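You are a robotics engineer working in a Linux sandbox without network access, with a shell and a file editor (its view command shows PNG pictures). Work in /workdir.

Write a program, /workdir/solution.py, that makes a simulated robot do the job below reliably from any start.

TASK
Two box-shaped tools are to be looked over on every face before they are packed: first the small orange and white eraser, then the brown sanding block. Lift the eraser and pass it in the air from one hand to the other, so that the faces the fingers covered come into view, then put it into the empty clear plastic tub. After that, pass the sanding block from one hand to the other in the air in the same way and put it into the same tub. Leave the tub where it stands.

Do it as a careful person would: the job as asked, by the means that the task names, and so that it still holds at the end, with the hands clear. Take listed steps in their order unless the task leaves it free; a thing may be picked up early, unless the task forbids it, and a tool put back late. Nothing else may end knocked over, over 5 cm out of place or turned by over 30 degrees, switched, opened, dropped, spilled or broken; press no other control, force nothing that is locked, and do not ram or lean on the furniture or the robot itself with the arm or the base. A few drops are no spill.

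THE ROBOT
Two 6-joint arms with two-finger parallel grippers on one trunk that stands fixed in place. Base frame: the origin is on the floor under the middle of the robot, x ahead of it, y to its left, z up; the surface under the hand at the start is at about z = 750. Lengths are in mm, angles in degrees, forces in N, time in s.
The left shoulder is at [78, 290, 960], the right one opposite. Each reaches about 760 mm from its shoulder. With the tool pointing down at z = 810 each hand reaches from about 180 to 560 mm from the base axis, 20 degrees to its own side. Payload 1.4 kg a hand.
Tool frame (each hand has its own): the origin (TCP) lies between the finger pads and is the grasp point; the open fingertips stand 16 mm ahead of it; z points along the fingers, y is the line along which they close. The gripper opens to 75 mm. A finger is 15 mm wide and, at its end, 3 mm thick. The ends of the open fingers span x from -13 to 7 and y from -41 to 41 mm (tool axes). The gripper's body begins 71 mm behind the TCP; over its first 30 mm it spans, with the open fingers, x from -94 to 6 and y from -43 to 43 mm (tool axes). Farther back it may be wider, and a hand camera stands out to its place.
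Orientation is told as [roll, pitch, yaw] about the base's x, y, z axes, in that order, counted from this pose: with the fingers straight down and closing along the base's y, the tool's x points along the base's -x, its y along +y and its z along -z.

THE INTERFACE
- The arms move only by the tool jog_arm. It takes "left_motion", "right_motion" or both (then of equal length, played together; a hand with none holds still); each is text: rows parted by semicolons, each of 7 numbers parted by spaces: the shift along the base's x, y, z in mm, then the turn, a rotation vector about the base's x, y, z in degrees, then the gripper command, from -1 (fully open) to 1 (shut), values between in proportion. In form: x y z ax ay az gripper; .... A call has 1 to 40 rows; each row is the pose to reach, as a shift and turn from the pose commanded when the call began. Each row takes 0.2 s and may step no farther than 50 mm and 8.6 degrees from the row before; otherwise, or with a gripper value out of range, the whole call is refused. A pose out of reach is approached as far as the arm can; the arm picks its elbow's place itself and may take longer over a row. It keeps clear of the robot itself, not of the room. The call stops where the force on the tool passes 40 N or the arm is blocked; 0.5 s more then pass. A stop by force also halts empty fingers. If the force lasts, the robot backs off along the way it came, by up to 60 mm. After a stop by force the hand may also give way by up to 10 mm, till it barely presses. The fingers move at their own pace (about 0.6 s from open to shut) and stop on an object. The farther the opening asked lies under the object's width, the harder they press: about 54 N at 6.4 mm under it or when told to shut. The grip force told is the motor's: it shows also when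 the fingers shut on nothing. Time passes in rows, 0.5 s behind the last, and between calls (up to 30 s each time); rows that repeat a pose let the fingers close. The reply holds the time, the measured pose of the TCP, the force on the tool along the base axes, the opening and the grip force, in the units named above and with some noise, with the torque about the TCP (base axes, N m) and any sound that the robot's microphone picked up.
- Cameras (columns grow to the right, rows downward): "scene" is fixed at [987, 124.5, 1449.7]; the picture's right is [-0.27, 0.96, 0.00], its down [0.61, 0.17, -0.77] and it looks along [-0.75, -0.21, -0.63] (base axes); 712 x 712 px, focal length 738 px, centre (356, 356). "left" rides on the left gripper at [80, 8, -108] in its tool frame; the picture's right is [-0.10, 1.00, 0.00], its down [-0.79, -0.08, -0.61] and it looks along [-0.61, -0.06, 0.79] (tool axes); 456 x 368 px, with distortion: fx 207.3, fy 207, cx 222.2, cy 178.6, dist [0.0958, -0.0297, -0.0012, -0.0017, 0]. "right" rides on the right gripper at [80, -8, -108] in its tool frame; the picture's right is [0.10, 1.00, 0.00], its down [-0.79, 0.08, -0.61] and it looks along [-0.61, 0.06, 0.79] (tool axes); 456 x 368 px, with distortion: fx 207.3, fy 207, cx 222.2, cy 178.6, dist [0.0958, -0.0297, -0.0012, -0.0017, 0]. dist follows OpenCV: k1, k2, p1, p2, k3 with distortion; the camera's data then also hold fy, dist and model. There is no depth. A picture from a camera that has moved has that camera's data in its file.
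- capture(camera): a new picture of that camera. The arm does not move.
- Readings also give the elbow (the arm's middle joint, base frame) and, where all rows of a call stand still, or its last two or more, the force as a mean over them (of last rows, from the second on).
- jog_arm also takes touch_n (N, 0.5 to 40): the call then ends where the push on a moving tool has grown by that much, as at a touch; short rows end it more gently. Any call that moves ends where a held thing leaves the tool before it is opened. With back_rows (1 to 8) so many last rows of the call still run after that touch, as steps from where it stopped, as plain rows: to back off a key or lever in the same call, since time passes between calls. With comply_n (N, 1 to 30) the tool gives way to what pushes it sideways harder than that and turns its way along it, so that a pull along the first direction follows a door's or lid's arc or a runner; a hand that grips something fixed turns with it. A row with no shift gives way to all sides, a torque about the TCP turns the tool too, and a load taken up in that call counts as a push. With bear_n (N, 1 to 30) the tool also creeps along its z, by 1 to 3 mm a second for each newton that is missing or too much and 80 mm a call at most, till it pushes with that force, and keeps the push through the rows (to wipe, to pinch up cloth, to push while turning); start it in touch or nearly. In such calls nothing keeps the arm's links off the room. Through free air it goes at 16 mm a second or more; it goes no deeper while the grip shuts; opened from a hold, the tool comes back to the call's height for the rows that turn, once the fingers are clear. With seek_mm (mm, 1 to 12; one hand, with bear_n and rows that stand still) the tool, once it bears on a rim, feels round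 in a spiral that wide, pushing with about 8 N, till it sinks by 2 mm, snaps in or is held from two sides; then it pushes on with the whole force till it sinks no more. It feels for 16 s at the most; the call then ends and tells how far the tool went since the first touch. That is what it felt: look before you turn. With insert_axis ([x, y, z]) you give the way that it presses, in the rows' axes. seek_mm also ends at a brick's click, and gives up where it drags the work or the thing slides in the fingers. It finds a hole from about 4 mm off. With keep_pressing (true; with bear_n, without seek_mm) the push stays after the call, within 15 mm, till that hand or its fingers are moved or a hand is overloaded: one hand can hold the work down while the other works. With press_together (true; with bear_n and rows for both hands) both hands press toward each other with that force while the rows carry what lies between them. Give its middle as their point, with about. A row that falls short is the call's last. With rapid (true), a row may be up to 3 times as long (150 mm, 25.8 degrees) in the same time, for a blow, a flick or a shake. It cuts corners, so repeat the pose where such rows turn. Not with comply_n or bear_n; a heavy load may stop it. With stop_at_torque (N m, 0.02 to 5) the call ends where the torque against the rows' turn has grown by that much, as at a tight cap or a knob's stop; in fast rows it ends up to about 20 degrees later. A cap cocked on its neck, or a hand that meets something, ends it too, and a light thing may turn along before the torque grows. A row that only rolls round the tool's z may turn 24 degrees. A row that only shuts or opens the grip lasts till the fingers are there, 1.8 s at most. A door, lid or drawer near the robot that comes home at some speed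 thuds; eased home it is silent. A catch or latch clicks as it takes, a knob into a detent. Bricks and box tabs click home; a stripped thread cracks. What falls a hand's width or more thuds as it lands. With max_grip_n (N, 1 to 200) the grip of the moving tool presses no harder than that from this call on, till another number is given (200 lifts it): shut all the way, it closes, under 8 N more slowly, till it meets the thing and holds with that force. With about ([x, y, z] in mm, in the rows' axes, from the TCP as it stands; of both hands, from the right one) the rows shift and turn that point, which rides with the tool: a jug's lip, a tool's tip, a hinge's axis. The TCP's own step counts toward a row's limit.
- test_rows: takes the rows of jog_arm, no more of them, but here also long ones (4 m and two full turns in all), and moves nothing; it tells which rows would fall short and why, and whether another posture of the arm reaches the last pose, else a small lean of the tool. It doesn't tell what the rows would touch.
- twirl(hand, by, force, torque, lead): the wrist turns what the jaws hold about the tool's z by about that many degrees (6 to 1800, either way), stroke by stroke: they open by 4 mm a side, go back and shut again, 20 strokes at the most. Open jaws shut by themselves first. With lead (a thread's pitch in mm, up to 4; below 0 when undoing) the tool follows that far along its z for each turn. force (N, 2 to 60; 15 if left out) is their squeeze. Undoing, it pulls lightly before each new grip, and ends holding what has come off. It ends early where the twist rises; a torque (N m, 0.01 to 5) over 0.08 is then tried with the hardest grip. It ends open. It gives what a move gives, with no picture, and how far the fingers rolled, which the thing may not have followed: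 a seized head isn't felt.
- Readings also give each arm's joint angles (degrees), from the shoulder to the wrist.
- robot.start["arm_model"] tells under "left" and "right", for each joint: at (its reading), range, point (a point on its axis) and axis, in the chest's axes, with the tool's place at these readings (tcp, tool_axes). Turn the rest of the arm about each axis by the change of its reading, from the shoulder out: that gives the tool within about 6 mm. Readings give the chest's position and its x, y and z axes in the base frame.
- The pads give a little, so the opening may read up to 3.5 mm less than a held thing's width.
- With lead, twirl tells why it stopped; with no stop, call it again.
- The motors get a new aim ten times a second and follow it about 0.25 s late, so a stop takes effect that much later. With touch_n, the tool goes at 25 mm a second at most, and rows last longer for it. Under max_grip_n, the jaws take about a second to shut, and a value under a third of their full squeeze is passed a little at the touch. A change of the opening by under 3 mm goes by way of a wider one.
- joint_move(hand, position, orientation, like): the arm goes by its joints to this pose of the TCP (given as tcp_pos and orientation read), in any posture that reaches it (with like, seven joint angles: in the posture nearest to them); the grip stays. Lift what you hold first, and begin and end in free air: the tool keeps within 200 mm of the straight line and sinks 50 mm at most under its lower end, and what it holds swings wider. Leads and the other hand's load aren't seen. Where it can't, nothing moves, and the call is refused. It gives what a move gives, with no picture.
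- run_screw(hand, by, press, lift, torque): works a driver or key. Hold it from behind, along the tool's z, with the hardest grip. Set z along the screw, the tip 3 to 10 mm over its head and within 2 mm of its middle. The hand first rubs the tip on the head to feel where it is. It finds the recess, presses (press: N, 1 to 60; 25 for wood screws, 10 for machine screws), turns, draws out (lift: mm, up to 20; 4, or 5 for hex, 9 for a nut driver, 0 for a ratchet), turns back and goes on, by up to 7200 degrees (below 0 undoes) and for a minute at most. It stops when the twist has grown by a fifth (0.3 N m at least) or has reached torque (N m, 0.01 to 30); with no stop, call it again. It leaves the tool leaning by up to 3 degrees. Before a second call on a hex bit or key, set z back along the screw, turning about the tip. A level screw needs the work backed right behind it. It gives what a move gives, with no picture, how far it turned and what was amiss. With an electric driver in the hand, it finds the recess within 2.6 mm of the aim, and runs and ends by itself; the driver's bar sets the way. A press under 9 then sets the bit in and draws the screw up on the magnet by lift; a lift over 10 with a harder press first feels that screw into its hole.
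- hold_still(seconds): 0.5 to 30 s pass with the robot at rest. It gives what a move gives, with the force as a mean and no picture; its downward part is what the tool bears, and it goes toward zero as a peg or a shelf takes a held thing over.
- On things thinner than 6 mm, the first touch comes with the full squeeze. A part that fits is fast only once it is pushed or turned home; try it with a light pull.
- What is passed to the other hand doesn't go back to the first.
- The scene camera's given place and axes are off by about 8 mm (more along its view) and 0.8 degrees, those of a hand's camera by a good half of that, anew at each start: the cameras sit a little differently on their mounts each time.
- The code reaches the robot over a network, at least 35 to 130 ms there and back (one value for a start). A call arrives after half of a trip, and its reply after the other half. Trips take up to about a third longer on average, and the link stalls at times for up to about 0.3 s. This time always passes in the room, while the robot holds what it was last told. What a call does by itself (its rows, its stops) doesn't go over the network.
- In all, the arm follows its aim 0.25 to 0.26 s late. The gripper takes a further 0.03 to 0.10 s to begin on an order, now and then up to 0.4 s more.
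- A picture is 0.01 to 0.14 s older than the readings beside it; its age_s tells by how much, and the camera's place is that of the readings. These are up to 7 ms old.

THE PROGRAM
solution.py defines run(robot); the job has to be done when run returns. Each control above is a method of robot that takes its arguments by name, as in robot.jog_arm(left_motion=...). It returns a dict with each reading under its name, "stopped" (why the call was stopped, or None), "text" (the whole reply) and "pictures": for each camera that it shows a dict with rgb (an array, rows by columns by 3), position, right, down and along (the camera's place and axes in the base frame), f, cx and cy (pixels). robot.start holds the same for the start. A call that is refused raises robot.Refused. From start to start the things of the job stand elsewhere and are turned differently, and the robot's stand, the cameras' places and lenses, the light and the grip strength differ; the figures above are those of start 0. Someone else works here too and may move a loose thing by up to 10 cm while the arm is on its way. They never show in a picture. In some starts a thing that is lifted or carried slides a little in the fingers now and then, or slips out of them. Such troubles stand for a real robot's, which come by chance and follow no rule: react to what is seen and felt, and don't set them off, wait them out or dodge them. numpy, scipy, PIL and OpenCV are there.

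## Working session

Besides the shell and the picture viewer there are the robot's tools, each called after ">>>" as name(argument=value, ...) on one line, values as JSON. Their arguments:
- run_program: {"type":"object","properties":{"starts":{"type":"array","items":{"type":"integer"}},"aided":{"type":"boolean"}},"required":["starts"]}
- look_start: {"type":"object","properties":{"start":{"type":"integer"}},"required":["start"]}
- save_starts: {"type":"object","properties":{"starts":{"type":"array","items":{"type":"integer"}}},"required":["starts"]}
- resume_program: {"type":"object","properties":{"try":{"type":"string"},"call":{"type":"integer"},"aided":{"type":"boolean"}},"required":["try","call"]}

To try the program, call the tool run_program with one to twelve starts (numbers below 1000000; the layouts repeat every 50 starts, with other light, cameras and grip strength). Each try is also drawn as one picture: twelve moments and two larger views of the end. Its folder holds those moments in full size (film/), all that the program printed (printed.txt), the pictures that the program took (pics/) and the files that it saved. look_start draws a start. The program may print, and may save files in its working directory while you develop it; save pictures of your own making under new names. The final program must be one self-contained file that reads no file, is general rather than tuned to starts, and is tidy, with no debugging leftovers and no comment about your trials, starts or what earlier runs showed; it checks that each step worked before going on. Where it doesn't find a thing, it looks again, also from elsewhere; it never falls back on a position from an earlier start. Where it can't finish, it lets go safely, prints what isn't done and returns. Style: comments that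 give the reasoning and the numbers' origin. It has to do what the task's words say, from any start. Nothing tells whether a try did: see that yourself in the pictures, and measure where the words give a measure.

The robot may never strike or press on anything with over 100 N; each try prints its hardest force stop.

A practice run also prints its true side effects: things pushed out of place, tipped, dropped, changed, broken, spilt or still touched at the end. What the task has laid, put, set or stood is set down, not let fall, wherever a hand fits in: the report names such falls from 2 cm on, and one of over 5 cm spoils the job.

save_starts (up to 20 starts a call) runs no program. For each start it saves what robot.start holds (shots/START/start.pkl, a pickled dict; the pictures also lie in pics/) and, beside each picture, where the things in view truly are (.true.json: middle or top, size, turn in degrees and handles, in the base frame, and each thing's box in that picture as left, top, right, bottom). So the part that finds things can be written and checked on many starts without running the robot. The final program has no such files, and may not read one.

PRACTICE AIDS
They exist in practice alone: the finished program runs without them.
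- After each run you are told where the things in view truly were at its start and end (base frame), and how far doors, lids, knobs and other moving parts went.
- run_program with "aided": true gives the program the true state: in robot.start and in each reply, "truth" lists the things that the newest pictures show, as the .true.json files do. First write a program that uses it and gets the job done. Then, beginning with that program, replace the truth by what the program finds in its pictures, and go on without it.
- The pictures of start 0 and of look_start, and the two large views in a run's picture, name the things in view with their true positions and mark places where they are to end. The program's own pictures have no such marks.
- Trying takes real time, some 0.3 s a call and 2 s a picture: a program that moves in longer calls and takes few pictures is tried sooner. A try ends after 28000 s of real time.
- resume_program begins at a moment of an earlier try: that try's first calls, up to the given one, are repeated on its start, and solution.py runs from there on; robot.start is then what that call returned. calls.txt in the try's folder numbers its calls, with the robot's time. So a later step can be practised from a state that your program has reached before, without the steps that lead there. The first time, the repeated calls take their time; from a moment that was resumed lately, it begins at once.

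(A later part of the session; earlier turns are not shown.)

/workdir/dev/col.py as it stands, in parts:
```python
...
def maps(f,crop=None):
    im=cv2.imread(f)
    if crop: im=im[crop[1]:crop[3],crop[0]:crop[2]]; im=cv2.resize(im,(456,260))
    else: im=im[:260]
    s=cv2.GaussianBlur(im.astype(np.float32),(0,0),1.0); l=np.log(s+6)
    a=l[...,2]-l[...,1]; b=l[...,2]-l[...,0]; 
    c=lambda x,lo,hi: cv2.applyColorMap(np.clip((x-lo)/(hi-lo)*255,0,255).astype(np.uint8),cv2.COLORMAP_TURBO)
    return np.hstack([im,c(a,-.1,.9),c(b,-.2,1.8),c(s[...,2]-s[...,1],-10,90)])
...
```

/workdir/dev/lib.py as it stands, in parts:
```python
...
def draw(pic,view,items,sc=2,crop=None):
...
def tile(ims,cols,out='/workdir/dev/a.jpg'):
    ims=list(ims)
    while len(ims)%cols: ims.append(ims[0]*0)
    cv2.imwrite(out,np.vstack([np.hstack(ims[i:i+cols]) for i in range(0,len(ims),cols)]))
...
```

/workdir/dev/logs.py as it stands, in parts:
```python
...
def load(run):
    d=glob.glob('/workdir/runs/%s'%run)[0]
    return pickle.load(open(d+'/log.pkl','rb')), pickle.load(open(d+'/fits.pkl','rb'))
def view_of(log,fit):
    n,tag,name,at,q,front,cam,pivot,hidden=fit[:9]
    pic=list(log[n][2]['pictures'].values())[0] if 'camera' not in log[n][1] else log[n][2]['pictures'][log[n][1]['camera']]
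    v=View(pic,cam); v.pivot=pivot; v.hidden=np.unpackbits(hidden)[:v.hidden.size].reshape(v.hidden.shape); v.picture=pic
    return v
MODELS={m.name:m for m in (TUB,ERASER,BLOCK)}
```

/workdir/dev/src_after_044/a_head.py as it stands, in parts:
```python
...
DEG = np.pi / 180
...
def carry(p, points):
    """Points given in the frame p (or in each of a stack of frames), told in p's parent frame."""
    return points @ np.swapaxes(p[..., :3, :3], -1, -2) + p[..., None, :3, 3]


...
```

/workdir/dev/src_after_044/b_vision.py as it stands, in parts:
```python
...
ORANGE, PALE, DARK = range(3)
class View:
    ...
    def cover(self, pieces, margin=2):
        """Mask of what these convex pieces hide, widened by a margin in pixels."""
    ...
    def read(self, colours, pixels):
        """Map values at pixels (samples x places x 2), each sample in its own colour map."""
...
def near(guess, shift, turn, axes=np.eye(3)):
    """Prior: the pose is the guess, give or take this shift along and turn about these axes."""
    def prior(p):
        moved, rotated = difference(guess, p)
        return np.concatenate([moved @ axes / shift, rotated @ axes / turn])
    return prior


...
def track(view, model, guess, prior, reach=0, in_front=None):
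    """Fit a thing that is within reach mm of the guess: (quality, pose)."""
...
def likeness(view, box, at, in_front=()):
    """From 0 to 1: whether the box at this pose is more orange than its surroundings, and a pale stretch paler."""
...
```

```bash
cd /workdir; cat src/e_job.py
```

```text
# ---------------------------------------------------------------- the job

ATTEMPTS = 20                         # for each box; a slide, a slip or a moved thing costs one
# Where a hand looks down from if the scene camera misses something: x, and y on its own side.
LOOKOUTS = ((340, 330), (440, 330), (440, 130), (340, 110))
# The fingers hide a part of each picture, least when nearly shut.  So that this is another part of
# the table each time, searches take turns with these openings and outward shifts of the places.
# By the camera's and the fingers' geometry, the first two together show nearly all that is in reach.
SEARCHES = ((6, 0), (FULL_OPENING, 60), (6, 100), (FULL_OPENING, 0))
MOST_LOOKS = 3                        # from above a thing, each followed by a new plan


def levelled(view, model, at, floor=shifted(z=TABLE_Z)):
    """A fitted pose set level with the floor and moved along the line of sight till the thing is on it."""
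    at, eye = inverse(floor) @ at, (inverse(floor) @ view.camera)[:3, 3]
    index, up = upper_side(at)
    height, sight = 0 if model is TUB else model.size[index] / 2, at[:3, 3] - eye
    return floor @ pose(rot(turn_onto(up, Z)) @ at[:3, :3], eye + sight * (height - eye[2]) / sight[2])


def same_way_round(tub, before):
    """The tub looks the same after half a turn; this is the one of its two poses that is nearer before."""
    return tub if tub[:3, 0] @ before[:3, 0] > 0 else tub @ turned(Z, np.pi)


def similar_posture(a, b):
    """Whether the arm's readings err about alike at these two tool poses, so that one look serves both."""
    return np.linalg.norm(difference(a, b)[1]) < 30 * DEG


def bottom(box, at):
    return carry(at, box.corners)[:, 2].min()


class Job:
    def __init__(self, robot):
        self.robot, self.readings = robot, dict(robot.start)
        self.hands = {side: Hand(robot, side, self.readings) for side in SIDE}
        self.things = {}                  # where the tub and the boxes that are still to be fetched lie
        self.stale = True                 # whether they have to be found anew
        self.searches = itertools.cycle(SEARCHES)
        self.owner = {}                   # the hand that last held each box
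        self.passed = set()               # the boxes that have gone from hand to hand
        self.to_stay = set()              # those of them that are in the tub and are not to be taken up again
        self.packed = {}                  # those that were then seen there, with their poses in the tub's axes
        self.misses = []                  # where a hand, looking from close by, did not find the present box
        self.blind_spots = []             # where in the air the second hand did not see it
        self.intent = None                # the placing in view of which the present box is passed

    def partner(self, hand):
        return self.hands[OTHER[hand.side]]

    # ------------------------------------------------------------ looking

    def views(self):
        """Pictures of the table: the scene camera's and, as long as more are wanted, the free hands'."""
        for hand in self.hands.values():
            hand.park()
        picture = self.robot.capture(camera="scene")["pictures"]["scene"]
        view = View(picture, camera_pose(picture))
        view.picture = picture #dev
        yield view
        opening, outward = next(self.searches)
        for hand in self.hands.values():
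            if not hand.box:
                hand.set_opening(opening)
                for x, y in LOOKOUTS:
                    hand.travel(pose(DOWN, (x, (y + outward) * SIDE[hand.side], TRAVEL_Z + 40)))
                    yield hand.look()
                hand.park()

    def survey(self, wanted):
        """Find the wanted things anew, and on the way any other box that the hands must keep clear of."""
        held = [hand.box for hand in self.hands.values()]
        models = [model for model in (TUB, BLOCK, ERASER) if model not in held and model not in self.packed]
        best, things = dict.fromkeys(models, FAIR), {}
        # Where the box has twice turned out not to be, there is a look-alike.
        ruled_out = [a for a, b in itertools.combinations(self.misses, 2) if np.linalg.norm(a - b) < 25]
        for view in self.views():
            if view.pivot is None:
                board = find_board(view, shifted(650, 0, TABLE_Z), 150, 700)
                note('board', None if board is None else board[:3, 3]) #dev
                things.update({} if board is None else {BOARD: board})
            for model in (model for model in models if best[model] < SURE):
                quality, at = find_tub(view) if model is TUB else find_box(view, model, ruled_out)
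                # The board's edges can pass for the tub, whose middle must be half its width in front of them.
                if quality and model is TUB and BOARD in things and at[0, 3] + TUB.SEAM[1] > things[BOARD][0, 3]:
                    quality -= 0.2
                show(view, 'survey', model, at, quality) #dev
                note('survey', model.name, quality, None if at is None else (levelled(view, model, at)[:3, 3], upper_side(at)[0])) #dev
                if quality > best[model]:
                    best[model], things[model] = quality, levelled(view, model, at)
                    if model is ERASER and BLOCK in things:
                        # Seen against the block's top, it must have fallen onto the block.
                        on_top = levelled(view, model, at, shifted(z=2 * things[BLOCK][2, 3] - TABLE_Z))
                        foot = np.append(on_top[:2, 3], bottom(ERASER, on_top))
                        if room_among(foot[None], {BLOCK: things[BLOCK]}, False) < 1:
                            things[model] = on_top
            # If steps keep failing, the scene camera may err widely; what a hand sees then counts for more.
            if view.pivot is None and min(hand.failures for hand in self.hands.values()) >= 2:
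                best = dict.fromkeys(models, FAIR)
            if all(best[model] >= SURE for model in wanted):
                break
        for model in wanted:
            if model not in things:
                self.misses = []
                raise Trouble("the %s was not found" % model.name)
        things[TUB] = same_way_round(things[TUB], self.things.get(TUB, things[TUB]))
        self.things, self.stale = things, False

    def in_tub_things(self, tub):
        return {TUB: tub, **{box: tub @ at for box, at in self.packed.items()}}

    # ------------------------------------------------------------ the steps

    def choose_grasp(self, box, others):
        """The hand that gets at a box best; a box that has slipped goes back to the same hand if it can."""
        plans = [(hand, Grasp(hand.arm, box, self.things[box], others)) for hand in self.hands.values()]
        note('grasps', [(h.side, round(g.cost, 1), round(g.spare), round(g.room)) for h, g in plans]) #dev
        plans = [(hand, grasp) for hand, grasp in plans if grasp.possible]
        return min(plans, key=lambda plan: (plan[0] is not self.owner.get(box), plan[1].cost), default=None)

    def others(self, box):
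        """What a hand must keep clear of at a box: all but the box itself and what it lies on."""
        level = bottom(box, self.things[box])
        things = {**self.things, **self.in_tub_things(self.things[TUB])}
        return {model: at for model, at in things.items()
                if model in (TUB, BOARD) or (model is not box and at[2, 3] > level)}

    def sight_box(self, hand, box, others):
        """Where a hand that is over a box sees it and the things near it: (pose, others)."""
        at, view = self.things[box], hand.look()
        quality, seen = refind_box(view, box, at, bottom(box, at))
        show(view, 'hover', box, seen, quality, extra=at) #dev
        note('hover', quality, difference(at, seen)[0], difference(at, seen)[1] / DEG) #dev
        if quality < SEEN:
            self.misses.append(at[:2, 3])
            raise Trouble("the %s is not where it was seen" % box.name)
        # The things near by seem to be off as the box does; tub and board are looked at if they show.
        error = seen @ squaring(seen, at[:3, :3]) @ inverse(at)
        others = {model: error @ p for model, p in others.items()}
        if BOARD in others:
            board = find_board(view, others[BOARD] @ shifted(y=at[1, 3]), 40, 200)
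            note('nearboard', None if board is None else (inverse(others[BOARD]) @ board)[:3, 3]) #dev
            others[BOARD] = others[BOARD] if board is None else board
        quality, tub = track(view, TUB, others[TUB], near(others[TUB], 8, 4 * DEG), 15)
        show(view, 'neartub', TUB, tub, quality) #dev
        note('neartub', quality, difference(others[TUB], tub)[0]) #dev
        if quality > SURE:
            others[TUB] = tub
            # The tub, being large, tells the distance better than the eraser in it does.
            if box is ERASER and in_tub(tub, seen):
                seen = levelled(view, box, seen, tub @ shifted(z=TUB.FLOOR))
        return seen, others

    def pick(self, box, hand, grasp):
        """Take a lying box and lift it."""
        self.partner(hand).park()
        others = grasp.others
        for looks in itertools.count():
            above = grasp.at @ pose(place=HOVER * grasp.way) @ grasp.tool
            settled = looks == MOST_LOOKS or (looks and similar_posture(hand.tool, above))
            hand.set_opening(grasp.opening)
            hand.travel(above)
            if settled:
                break
            grasp = Grasp(hand.arm, box, *self.sight_box(hand, box, others), hand.tool)
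            note('grasp', hand.side, grasp.cost, grasp.spare, grasp.room, grasp.choice[1:3] / DEG, grasp.choice[3:]) #dev
            if not grasp.possible:
                raise Trouble("the %s hand cannot get at the %s" % (hand.side, box.name))

        # An eraser in the tub shows only dimly through the wall, so the hand is then steered by the tub.
        by_tub = box is ERASER and grasp.inside
        watch = Watch(hand, TUB, grasp.others[TUB]) if by_tub else Watch(hand, box, grasp.at)
        lies = inverse(watch.at) @ grasp.at
        hand.way_out = hand.tool
        if grasp.room < 2 * ROOM:
            watch.steer(lies @ pose(place=80 * grasp.way) @ grasp.tool, 2)
        watch.steer(lies @ pose(place=(grasp.depth + 10) * grasp.way) @ grasp.tool, 3)
        watch.steer(lies @ grasp.tool, 2)
        hand.take(box, watch.at @ lies)
        if hand is not self.owner.get(box):
            self.passed.discard(box)
        self.to_stay.discard(box)
        self.owner[box], self.misses = hand, []
        del self.things[box]
        hand.way_out = watch.way_out(lies[:3, :3] @ grasp.way_with_load())
        hand.withdraw()

    def pass_over(self, box, giver):
        """Hold a box out in the air and have the other hand take it."""
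        taker = self.partner(giver)
        giver.inspect_load()
        passing = Passing(giver, taker, box, self.intent.pitch, self.blind_spots[-2:])
        note('passing', passing.cost, passing.spare, passing.room, passing.choice, 'pitch', self.intent.pitch / DEG, inverse(passing.grip)[:3, 3]) #dev
        if not passing.possible:
            self.put_aside(giver)
            raise Misfit("the %s could not be passed as it was held" % box.name)
        taker.park()
        giver.travel(passing.tool)
        giver.look()
        taker.set_opening(passing.opening)
        offered = giver.tool @ giver.held
        in_front = [carry(inverse(giver.held), piece) for piece in gripper_pieces(giver.opening)]

        def sight(at, reach, backs):
            """Where the taker sees the box, from the first of these distances that shows it well."""
            for back in backs:
                taker.travel(at @ passing.grip @ shifted(z=-back))
                view = taker.look(aloft=True)
                quality, found = find_offered(view, box, pose(offered[:3, :3], at[:3, 3]), reach, in_front)
                show(view, 'pass', box, found, quality, in_front, extra=pose(offered[:3, :3], at[:3, 3])) #dev
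                note('pass', back, quality, difference(at, found)[0], difference(offered, found)[1] / DEG) #dev
                if quality > SEEN:
                    return found
            raise Trouble("the %s hand does not see the %s" % (taker.side, box.name))

        # Should this fail, the next pass is made against another background.
        self.blind_spots.append(passing.tool[:3, 3])
        seen = sight(offered, (65, 65), passing.FAR)
        seen = sight(seen, (14, 30), (passing.STAND_OFF, passing.STAND_OFF + 20))
        watch = Watch(taker, box, seen, in_front)
        taker.way_out = taker.tool
        watch.steer(passing.grip @ shifted(z=-min(passing.size[2], 38) - 10), 3)
        # Between four fingers little of the box shows, so a poor last look is not held against it.
        watch.steer(passing.grip, 1, least=SEEN / 2)
        self.robot.capture(camera="scene") #dev
        taker.take(box, watch.at)
        taker.way_out, self.blind_spots = None, []
        giver.way_out = giver.tool @ shifted(z=-passing.RETREAT)
        self.owner[box] = taker
        self.passed.add(box)
        giver.let_go(passing.release)
        giver.withdraw()

    def plan_placing(self, hand, tub, now=None):
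        """A place on the tub's floor or, where what lies there leaves none, on top of that."""
        reserved = self.intent.reserved if hand.box is ERASER else None
        placing = Placing(hand.arm, hand.box, tub, self.in_tub_things(tub), hand.held, now, reserved)
        if placing.room < ROOM / 2 and self.packed:
            top = max(carry(at, box.corners)[:, 2].max() for box, at in self.packed.items())
            on_top = Placing(hand.arm, hand.box, tub, {TUB: tub}, hand.held, now, floor=top)
            placing = min(placing, on_top, key=lambda plan: plan.cost)
        note('placing', placing.cost, placing.spare, placing.room, placing.choice[:2], placing.choice[2:6] / DEG, placing.choice[6], 'floor', placing.floor) #dev
        if not placing.possible:
            box = hand.box
            self.put_aside(hand)
            raise Misfit("the %s did not fit into the tub as it was held" % box.name)
        return placing

    def sight_tub(self, hand):
        """Where a hand that is over the tub sees it; if its load hides much of it, from a step aside."""
        tub, view = self.things[TUB], hand.look()

        def shown_after(step):
            return Traced(view, TUB, nudged(tub, -step)).share_shown

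        # The load stays over the table, which at the least reaches as near to the robot as the tub's floor.
        edge = self.things[BOARD][0, 3] - BOARD.TABLE_DEPTH if BOARD in self.things else tub[0, 3] - TUB.SEAM[1]
        steps = [length * rot(angle * DEG * Z) @ X for length in (70, 120) for angle in range(0, 360, 30)]
        steps = [step for step in steps if hand.arm.margin(nudged(hand.tool, step)) > 6
                 and (hand.tool @ hand.held)[0, 3] + step[0] > edge + 10]
        if steps and shown_after(np.zeros(3)) < 0.55:
            hand.travel(nudged(hand.tool, max(steps, key=shown_after)))
            view = hand.look()
        # Farther from where it is expected, a fit has to be better to be believed.
        for reach, least in ((60, FAIR), (130, SURE)):
            quality, seen = find_tub(view, tub, reach)
            show(view, 'tub', TUB, seen, quality, extra=tub) #dev
            if quality > least:
                note('tub', quality, difference(tub, seen)[0], difference(tub, same_way_round(seen, tub))[1] / DEG, 'shown', shown_after(np.zeros(3))) #dev
                return same_way_round(seen, tub)
        raise Trouble("the tub is not where it was seen")

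    def set_down(self, box, hand):
        """Stand a box in the tub, let go, and see that it stays there."""
        def over(rise):
            return pose(place=rise * placing.way) @ placing.thing @ inverse(hand.held)

        self.partner(hand).park()
        hand.inspect_load()
        placing = self.plan_placing(hand, self.things[TUB])
        for looks in itertools.count():
            settled = looks == MOST_LOOKS or (looks and similar_posture(hand.tool, placing.site @ over(HOVER)))
            hand.travel(placing.site @ over(HOVER))
            if settled:
                break
            placing = self.plan_placing(hand, self.sight_tub(hand), hand.tool)

        watch = Watch(hand, TUB, placing.site)
        hand.way_out = hand.tool
        # The block may hide most of the tub, so a poor look leaves the tub's pose as it was.
        watch.steer(over(TUB.HEIGHT - placing.floor + 20), 3, within=4, least=SEEN / 2)
        watch.steer(over(25), 1, least=SEEN / 2)
        # The arm is so soft that aiming 3 mm into the floor only makes sure of a light touch;
        # the hand is sent on a second time only if it is still a good way off.
        watch.advance(over(-3), within=10, tries=2)
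        hand.way_out = watch.way_out(placing.way)
        hand.let_go(placing.opening)
        self.to_stay.add(box)
        hand.withdraw()

        view = hand.look()
        quality, tub = track(view, TUB, watch.at, near(watch.at, 8, 3 * DEG), 15)
        guess = tub @ placing.thing
        found, at = refind_box(view, box, guess, bottom(box, guess))
        show(view, 'after', box, at, found, extra=guess) #dev
        note('after', quality, found, (inverse(tub) @ at)[:3, 3], placing.thing[:3, 3], upper_side(at)[0]) #dev
        if min(quality, found) < SEEN or not in_tub(tub, at):
            raise Trouble("the %s is not seen where it was set down" % box.name)
        self.packed[box] = inverse(tub) @ at

    def put_aside(self, hand):
        """Set what a hand holds on a free spot of the table, in the middle of that arm's reach."""
        site = shifted(480, 230 * SIDE[hand.side], TABLE_Z)
        placing = Placing(hand.arm, hand.box, site, self.things, hand.held,
                          floor=0, along=(-30, 30), across=(-140, 140))
        note('aside', placing.cost, placing.spare, placing.room, placing.choice[:2], placing.choice[2:6] / DEG) #dev
        above, down = (site @ pose(place=rise * placing.way) @ placing.thing @ inverse(hand.held)
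                       for rise in (HOVER, -5))
        self.partner(hand).park()
        hand.travel(above)
        hand.way_out = hand.tool
        hand.go(down, tries=1)
        # A hand that still pressed on the box would drop onto the table as it opens.
        hand.relent(down)
        self.things[hand.box] = site @ placing.thing
        hand.let_go(placing.opening)
        hand.withdraw()

    # ------------------------------------------------------------ trying till it is done

    def attempt(self, box):
        """Go on with a box from wherever it now is."""
        holding = any(hand.holds() for hand in self.hands.values())
        if self.stale or not (holding or box in self.things):
            self.survey([TUB] if holding else [TUB, box])
        tub = self.things[TUB]
        if not holding:
            plan = self.choose_grasp(box, self.others(box))
            if box in self.passed and in_tub(tub, self.things[box]):
                if box in self.to_stay or not plan or plan[0] is not self.owner[box]:
                    self.packed[box] = inverse(tub) @ self.things[box]
                    return
                # It slipped into the tub; as a hand fits in, one try is made to set it down properly.
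                self.to_stay.add(box)
            if not plan:
                raise Trouble("no hand can get at the %s" % box.name)
            arms = (self.partner(plan[0]).arm, plan[0].arm)
            self.intent = (shared_placing(arms, tub) if box is ERASER
                           else Placing(arms[0], box, tub, self.in_tub_things(tub)))
            self.pick(box, *plan)
        if self.owner[box].failures >= 2:
            # The box may sit otherwise than it seems to, or hide too much from the hand's camera.
            self.put_aside(self.owner[box])
            raise Misfit("the %s was set aside to be taken anew" % box.name)
        if box not in self.passed:
            self.pass_over(box, self.owner[box])
        self.set_down(box, self.owner[box])

    def back_off(self):
        """After a trouble: let things come to rest and bring the hands out into free air."""
        self.readings.update(self.robot.hold_still(seconds=1))
        for hand in self.hands.values():
            if not hand.holds() and hand.grip == 1:
                hand.let_go(min(hand.opening + 20, FULL_OPENING))
            hand.withdraw()

    def deliver(self, box):
        """Whether the box could be passed and packed."""
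        self.stale = True
        for tried in range(ATTEMPTS):
            try:
                if tried:
                    self.back_off()
                self.attempt(box)
                return True
            except Trouble as trouble:
                print("%s%s." % (str(trouble)[0].upper(), str(trouble)[1:]))
                note('TROUBLE', trouble) #dev
                if not isinstance(trouble, Misfit):
                    self.stale = True
                    for hand in self.hands.values():
                        hand.failures += 1
        return False

    def finish(self):
        """Put down whatever is still held and take both hands away."""
        for _ in range(3):
            try:
                self.back_off()
                for hand in self.hands.values():
                    if hand.holds():
                        self.put_aside(hand)
                for hand in self.hands.values():
                    hand.park()
                return
            except Trouble as trouble:
                print("While clearing away, %s." % trouble)


def run(robot):
    job = Job(robot)
    for box in (ERASER, BLOCK):
        if not job.deliver(box):
            break
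    job.finish()
    for box in (ERASER, BLOCK):
        if box in job.packed:
            print("Done: the %s was passed from hand to hand and is in the tub." % box.name)
        elif box in job.passed:
            print("Not done: the %s was passed from hand to hand but is not seen in the tub." % box.name)
        else:
            print("Not done: the %s is neither passed nor packed." % box.name)
```

```bash
cd /workdir; cat build.sh final.sh; cat dev/spy.py; cat dev/logs.py; ls dev
```

```text
#!/bin/bash
# build.sh [extra files]: joins the sources into solution.py
cd /workdir; cat src/[a-y]_*.py "$@" > solution.py; python3 -c "import ast;ast.parse(open('/workdir/solution.py').read())"
#!/bin/bash
cd /workdir; cat src/[a-y]_*.py | grep -v '#dev$' > solution.py; python3 -c "import ast;ast.parse(open('/workdir/solution.py').read())"


# ---- development only
import pickle as _pickle, traceback as _tb, time as _time
LOG = []
class _Spy:
    def __init__(s, robot): s._r = robot; s.start = robot.start; s.Refused = robot.Refused; LOG.append(('start', {}, robot.start))
    def __getattr__(s, name):
        def call(**k):
            r = getattr(s._r, name)(**k); LOG.append((name, k, r)); return r
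        return call
NOTES = []
def note(*a):
    with np.printoptions(precision=1, suppress=True, linewidth=200):
        NOTES.append('[%d] ' % (len(LOG) - 1) + ' '.join('%.2f' % x if isinstance(x, (float, np.floating)) else str(x) for x in a))
def keep(tag, **k): LOG.append((tag, k, {}))
_run = run
def run(robot):
    try: _run(_Spy(robot))
    except Exception: print(_tb.format_exc())
    finally:
        _pickle.dump(LOG, open('log.pkl', 'wb')); open('notes.txt', 'w').write('\n'.join(NOTES) + '\n')
SHOWN = []
def show(view, tag, model, at, quality, in_front=None, extra=None):
    im = cv2.resize((255 * (view.picture['rgb'][..., ::-1] / 255.) ** 0.7).astype(np.uint8), None, fx=2, fy=2, interpolation=cv2.INTER_CUBIC)
    if at is not None:
        t = Traced(view, model, at, in_front)
        if len(t.points):
            for p, k, st in zip(t.pixels, t.kind, t.edges(view, 1.5)[1]):
                cv2.circle(im, tuple(np.rint(p * 2 + .5).astype(int)), 1, (255, 255, 0) if k == CREASE else (0, 255, 0) if st > .5 else (0, 0, 255), -1)
    cv2.putText(im, '%d %s %s %.2f' % (len(LOG) - 1, tag, model.name, quality), (8, 28), 0, 0.9, (0, 255, 255), 2)
    cv2.imwrite('v%03d_%03d_%s.jpg' % (len(SHOWN), len(LOG) - 1, tag), im); SHOWN.append(1)
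    keep_fit.append((len(LOG) - 1, tag, model.name, at, quality, in_front, view.camera, view.pivot, np.packbits(view.hidden), extra))
keep_fit = []
_run2 = run
def run(robot):
    try: _run2(robot)
    finally: _pickle.dump(keep_fit, open('fits.pkl', 'wb'))
exec(open('/workdir/dev/lib.py').read().replace("exec(compile(open(f).read(),f,'exec'))","exec(compile(''.join(l if not l.rstrip().endswith('#dev') else '\\n' for l in open(f)),f,'exec'))"))
def load(run):
    d=glob.glob('/workdir/runs/%s'%run)[0]
    return pickle.load(open(d+'/log.pkl','rb')), pickle.load(open(d+'/fits.pkl','rb'))
def view_of(log,fit):
    n,tag,name,at,q,front,cam,pivot,hidden=fit[:9]
    pic=list(log[n][2]['pictures'].values())[0] if 'camera' not in log[n][1] else log[n][2]['pictures'][log[n][1]['camera']]
    v=View(pic,cam); v.pivot=pivot; v.hidden=np.unpackbits(hidden)[:v.hidden.size].reshape(v.hidden.shape); v.picture=pic
    return v
MODELS={m.name:m for m in (TUB,ERASER,BLOCK)}
a.jpg
audit.py
b.jpg
b_old.py
blind.py
cam.py
cfg.py
col.py
crop.py
drop.py
ed.py
f1.py
f2.py
find_bt.pkl
find_new.pkl
fing.pkl
h0.jpg
h1.jpg
h2.jpg
h3.jpg
hang.py
kin.py
lag.py
lag2.py
leads.pkl
lib.py
loads.pkl
loads2.pkl
logs.py
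m0.jpg
m12.jpg
m18.jpg
m24.jpg
m30.jpg
m36.jpg
m6.jpg
mont.py
o1.txt
o2.txt
old_mount.py
p_play.py
p_shape.py
pick.py
probe_base.py
replay.py
rows.py
search.py
search2.py
slips.py
solution_046.py
spy.py
src_after_044
src_before_022
src_before_027
src_before_038
sub.py
summ.py
t1.py
t156.py
t2.py
t3.py
t4.py
t5.py
t_alarm.py
t_bias.py
t_board.py
t_chain.py
t_cover.py
t_de.py
t_edge.py
t_false.py
t_false2.py
t_find.py
t_hand.py
t_lead.py
t_load.py
t_load2.py
t_load3.py
t_load4.py
t_load5.py
t_m156.py
t_mount.py
t_mount2.py
t_offer.py
t_offer2.py
t_opt.py
t_panel.py
t_pass.py
t_pass_swing.py
t_plan.py
t_play.py
t_raise.py
t_refit.py
t_rest.py
t_same.py
t_scene.py
t_slack.py
t_step.py
t_swing.py
t_tb.py
t_track.py
t_trouble.py
t_true.py
t_tub.py
tr.py
v_shape.py
vw.py
x_pace.py
```

```bash
cd /workdir; ./build.sh dev/spy.py; sed -i 's/^ATTEMPTS = 20 /ATTEMPTS = 7  /' solution.py; grep -n '^ATTEMPTS' solution.py; cat dev/t_offer2.py; cat dev/lib.py
```

```text
1434:ATTEMPTS = 7                          # for each box; a slide, a slip or a moved thing costs one
exec(open('/workdir/dev/logs.py').read())
np.set_printoptions(precision=0,suppress=True,linewidth=200)
for run in sorted(sum((glob.glob('/workdir/runs/'+a) for a in sys.argv[1:]),[])):
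    try: log,fits=load(run.split('/')[-1])
    except Exception as e: continue
    for i,f in [(i,f) for i,f in enumerate(fits) if f[1]=='pass' and len(f)>9 and f[9] is not None and f[2]=='eraser'][:6]:
        second=fits[i-1][1]=='pass' and fits[i-1][4]>SEEN
        if not second: continue
        j=i
        while j+1<len(fits) and fits[j+1][1]=='watch': j+=1
        v=view_of(log,f); v.aloft=True; box=MODELS[f[2]]
        q,at=find_offered(v,box,f[9],(14,30),f[5]); ax=frame(v.camera[:3,0],f[9][:3,3]-v.camera[:3,3])
        print(run[-11:],f[0],'was %.2f now %.2f'%(f[4],q),'from guess',(at-f[9])[:3,3]@ax,'moved',(at-f[3])[:3,3]@ax,'vs last watch (%.2f)'%fits[j][4],(at-fits[j][3])[:3,3]@ax,flush=True)
import sys,pickle,json,glob,time,numpy as np,cv2
np.set_printoptions(precision=1,suppress=True,linewidth=200)
for f in sorted(glob.glob('/workdir/src/[a-y]_*.py')): exec(compile(open(f).read(),f,'exec'))
def campose(p): return pose(Rotation.from_matrix(np.c_[p['right'],p['down'],p['along']]).as_matrix(),p['position'])
def start(s): return pickle.load(open(f'/workdir/shots/{s}/start.pkl','rb'))
def truth(s): return {x['name']:x for x in json.load(open(f'/workdir/shots/{s}/pics/000_scene.true.json'))['things']}
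def yaw(p): return np.degrees(np.arctan2(p[1,0],p[0,0]))
def draw(pic,view,items,sc=2,crop=None):
    im=cv2.resize((255*(pic['rgb'][...,::-1]/255.)**0.75).astype(np.uint8),None,fx=sc,fy=sc,interpolation=cv2.INTER_CUBIC)
    for model,at,fr in items:
        if at is None: continue
        t=Traced(view,model,at,fr)
        if not len(t.points): continue
        o,s,_=t.edges(view,1.5)
        for p,k,st in zip(t.pixels,t.kind,s): cv2.circle(im,tuple(np.rint((p+.5)*sc-.5).astype(int)),1,(255,255,0) if k==CREASE else (0,255,0) if st>.5 else (0,0,255),-1)
    return im
def tile(ims,cols,out='/workdir/dev/a.jpg'):
    ims=list(ims)
    while len(ims)%cols: ims.append(ims[0]*0)
    cv2.imwrite(out,np.vstack([np.hstack(ims[i:i+cols]) for i in range(0,len(ims),cols)]))
def ori(o): return Rotation.from_euler('xyz',o,degrees=True).as_matrix()@DOWN
def toolpose(st,h): return pose(ori(st[h+'_orientation']),st[h+'_tcp_pos'])
def given(st,h): return inverse(toolpose(st,h))@campose(st['pictures'][h])
def scatter(x,y,title,w=330,h=330):
    im=np.full((h,w,3),255,np.uint8); x=np.array(x,float);y=np.array(y,float)
    x0,x1,y0,y1=x.min(),x.max(),y.min(),y.max(); f=lambda a,b:(int(30+(a-x0)/(x1-x0+1e-9)*(w-45)),int(h-25-(b-y0)/(y1-y0+1e-9)*(h-55)))
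    cv2.line(im,f(0,y0),f(0,y1),(200,200,200)); cv2.line(im,f(x0,0),f(x1,0),(200,200,200))
    for a,b in zip(x,y): cv2.circle(im,f(a,b),3,(180,0,0),-1)
    for t,p in ((title,(60,14)),('%.2f'%y1,(0,30)),('%.2f'%y0,(0,h-25)),('%.1f'%x0,(25,h-5)),('%.1f'%x1,(w-40,h-5))): cv2.putText(im,t,p,0,0.45,(0,0,0))
    return cv2.rectangle(im,(0,0),(w-1,h-1),(0,0,0))
```

>>> run_program(starts=[46], aided=true)

```text
start 46: the program ran to its end; ended at 481 s after 216 calls; force stops 0; side effects: none; picture: runs/047_start46/film.png
truly, at the start (base frame, mm): eraser middle [501.0, -220.0, 756.0], turned 2.0 degrees; scrap tub middle [352.0, -51.0, 785.0], turned 95.0 degrees; sanding block middle [503.0, 185.0, 765.0], turned 95.0 degrees
truly, at the end (base frame, mm): eraser middle [319.0, -26.0, 765.0], turned -86.0 degrees; scrap tub middle [352.0, -51.0, 785.0], turned 95.0 degrees; sanding block middle [449.0, 221.0, 765.0], turned -88.0 degrees; wooden box lid middle [700.0, -526.0, 819.0], turned to -0.0 degrees (shut 0.0, open 100.0)
truly, parts that move: wooden box lid turns from 0 (shut) to 100 (open) degrees: -0 at the start, -0 to -0 on the way, -0 at the end
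The right hand was stopped: stopped in row 7 (right hand): the held thing left the tool; the commanded pose is now the measured one.
The eraser could not be passed as it was held.
The right hand does not see the sanding block.
The right hand does not see the sanding block.
The sanding block was set aside to be taken anew.
The right hand does not see the sanding block.
The sanding block has shifted in the left hand.
The right hand does not see the sanding block.
The sanding block was set aside to be taken anew.
Done: the eraser was passed from hand to hand and is in the tub.
Not done: the sanding block is neither passed nor packed.
```

```bash
cd /workdir; cp dev/solution_046.py solution.py; grep -v '    go\|  steer\|travel off' runs/047_start46/notes.txt | cut -c1-200 | tail -60; ls runs/047_start46/*pass*
```

```text
[116] board [572.   0. 750.]
[116] survey tub 0.94 (array([327.8, -59.7, 750. ]), 2)
[116] survey sanding block 0.99 (array([481.7, 181.3, 765. ]), 2)
[116] grasps [('left', np.float64(1.6), 24, 40), ('right', np.float64(86.8), 13, 39)]
[119] hover 1.00 [19.1  3.  -2.5] [ 2.5 -0.7  0.5]
[119] nearboard [ -6.  181.3   0. ]
[119] neartub 0.82 [-1.2  2.4 14.6]
[119] grasp left 2.30 23.50 35.54 [-7.2 -2.4] [1. 0.]
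[123] watch sanding block 0.98 [1.7 2.4 1.4] [-1.7  0.5 -0.3]
[126] watch sanding block 0.99 [ 0.1 -0.5 -0.5] [-0.3  0.8  0. ]
[129] watch sanding block 0.80 [ 1.5 -0.  -0.4] [-0.3 -0.3  0.7]
[130] closed left 61.40 [25.8  0.   3.5]
[131] lift [0. 0. 0.] 40.60 40.60
[133] passing 54.07 15.12 20.82 [ 4.8 -4.7 33.3 -0.  -0.2 -0.3] pitch -2.93 [18.8 -0.   8.4]
[138] pass 120.00 0.02 [-0.1 -8.9 -7.3] [-0.6 -4.9 -5.7]
[140] pass 160.00 0.00 [ -0.6 -11.1  -9.5] [ 1.3 -2.1 -2.6]
[140] TROUBLE the right hand does not see the sanding block
[144] board [572.   0. 750.]
[144] survey tub 0.94 (array([327.9, -59.7, 750. ]), 2)
[145] load left 0.41 [25.8  0.   3.5] [ 0.   6.9 -0. ] op 61.00
[145] passing 65.03 16.94 20.82 [ 29.8 -67.5  47.8  -0.1  -0.3  -0.4] pitch -2.93 [18.8 -0.   8.4]
[147] load left 0.56 [25.8  0.   3.5] [ 0.   6.9 -0. ] op 61.30
[149] pass 120.00 0.03 [ 23.9   6.8 -27.7] [-3.2 -7.8  6.4]
[151] pass 160.00 0.04 [ 14.1  -3.  -15.2] [-3.  -7.6  6.3]
[151] TROUBLE the right hand does not see the sanding block
[155] board [572.   0. 750.]
[155] survey tub 0.93 (array([327.9, -59.7, 750. ]), 2)
[158] survey tub 0.81 (array([369.8, -46.5, 750. ]), 2)
[158] aside 0.30 27.15 71.95 [-30.   13.9] [ 88.2 -24.4   0.3   0.4]
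[164] TROUBLE the sanding block was set aside to be taken anew
[165] grasps [('left', np.float64(0.0), 29, 56), ('right', np.float64(1282.3), -21, 11)]
[167] hover 1.00 [  1.6 -15.5  -0.9] [0.3 0.4 2.2]
[167] nearboard [ 12.  243.9   0. ]
[167] neartub 0.00 [0. 0. 0.]
[167] grasp left 0.21 27.69 55.32 [ 0.6 -0. ] [1. 0.]
[170] watch sanding block 0.98 [ 1.2  2.1 -1. ] [-0.3  0.2  0.4]
[172] watch sanding block 0.76 [ 0.1  0.4 -0.5] [0.1 0.3 0.1]
[173] closed left 60.90 [24.8  0.   7.5]
[174] lift [0. 0. 0.] 86.51 86.51
[176] passing 46.40 16.65 24.15 [-20.3  58.7  34.7   0.1  -0.1  -0.2] pitch -6.22 [19.3 -0.   7.6]
[181] pass 120.00 0.00 [0. 0. 0.] [0. 0. 0.]
[183] pass 160.00 0.00 [ 0.6  8.1 11.3] [ 0.3 -0.  -0. ]
[183] TROUBLE the right hand does not see the sanding block
[187] board [572.   0. 750.]
[187] survey tub 0.94 (array([327.9, -59.7, 750. ]), 2)
[188] load left 0.43 [24.8  0.   7.5] [ 0.  -0.8  0. ] op 61.20
[188] passing 38.23 18.23 24.15 [12.5 -1.9 34.   0.1 -0.2 -0.3] pitch -6.22 [19.3 -0.   7.6]
[190] load left 0.66 [32.7  0.  11.1] [ 0.  -5.4  0. ] op 61.20
[190] TROUBLE the sanding block has shifted in the left hand
[192] passing 31.59 20.25 32.90 [21.4  4.5 40.6  0.1 -0.2 -0.3] pitch -6.22 [19.3 -0.   7.6]
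[195] pass 120.00 0.08 [ 26.5  15.4 -38.7] [-0.1 -6.  -5.3]
[197] pass 160.00 0.08 [ 24.7  11.4 -37.4] [-0.3 -5.1 -4.1]
[197] TROUBLE the right hand does not see the sanding block
[201] board [572.   0. 750.]
[201] survey tub 0.94 (array([327.9, -59.7, 750. ]), 2)
[204] survey tub 0.53 (array([370.9, -44.7, 750. ]), 2)
[206] survey tub 0.45 (array([ 650. , -118.9,  750. ]), 2)
[208] survey tub 0.82 (array([358.4, -38.5, 750. ]), 2)
[208] aside 0.04 28.86 72.21 [-30.   -1.3] [91.   2.4  0.   0.5]
[214] TROUBLE the sanding block was set aside to be taken anew
runs/047_start46/v034_084_pass.jpg
runs/047_start46/v035_086_pass.jpg
runs/047_start46/v059_138_pass.jpg
runs/047_start46/v060_140_pass.jpg
runs/047_start46/v064_149_pass.jpg
runs/047_start46/v065_151_pass.jpg
runs/047_start46/v075_181_pass.jpg
runs/047_start46/v076_183_pass.jpg
runs/047_start46/v082_195_pass.jpg
runs/047_start46/v083_197_pass.jpg
```

```bash
cd /workdir; cat > dev/t_like.py <<'E'
exec(open('/workdir/dev/logs.py').read())
log,fits=load('047_start46')
ims=[]
for f in [f for f in fits if f[1]=='pass' and f[2]!='eraser'][::2]:
    v=view_of(log,f); v.aloft=True; box=MODELS[f[2]]
    q,at=track(v,box,f[9],near(f[9],20,5*DEG),30,f[5])
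    shown=(v.hidden|v.cover([carry(at,p) for p in f[5]]))==0
    m=(v.cover([carry(at,box.corners)],0)&shown)>0
    ar=(v.cover([carry(at,box.corners)],8)>v.cover([carry(at,box.corners)],2))&shown
    print(f[0],'q %.2f like %.2f'%(q,likeness(v,box,at,f[5])),'rgb in',np.median(v.picture['rgb'][m],0),'orange',np.percentile(v.maps[ORANGE][m],[10,30,50,70,90]),'around',np.percentile(v.maps[ORANGE][ar],[10,30,50,70,90]))
    ims+= [draw(v.picture,v,[(box,at,f[5])],2)[:400,250:700], cv2.resize(cv2.cvtColor(np.clip(v.maps[ORANGE]*6,0,255).astype(np.uint8),cv2.COLOR_GRAY2BGR),None,fx=2,fy=2)[:400,250:700]]
tile(ims,4)
E
python3 dev/t_like.py
```

```text
138 q 0.33 like 0.05 rgb in [128. 131.  99.] orange [0. 0. 0. 0. 0.] around [0. 0. 0. 0. 0.]
149 q 0.46 like 0.04 rgb in [122. 127.  99.] orange [0. 0. 0. 0. 0.] around [0. 0. 0. 0. 0.]
181 q 0.00 like 0.00 rgb in [131. 134. 102.] orange [0. 0. 0. 0. 0.] around [0. 0. 0. 0. 0.]
195 q 0.46 like 0.14 rgb in [130. 131. 100.] orange [0.  0.  0.  0.  3.3] around [0. 0. 0. 0. 0.]
```

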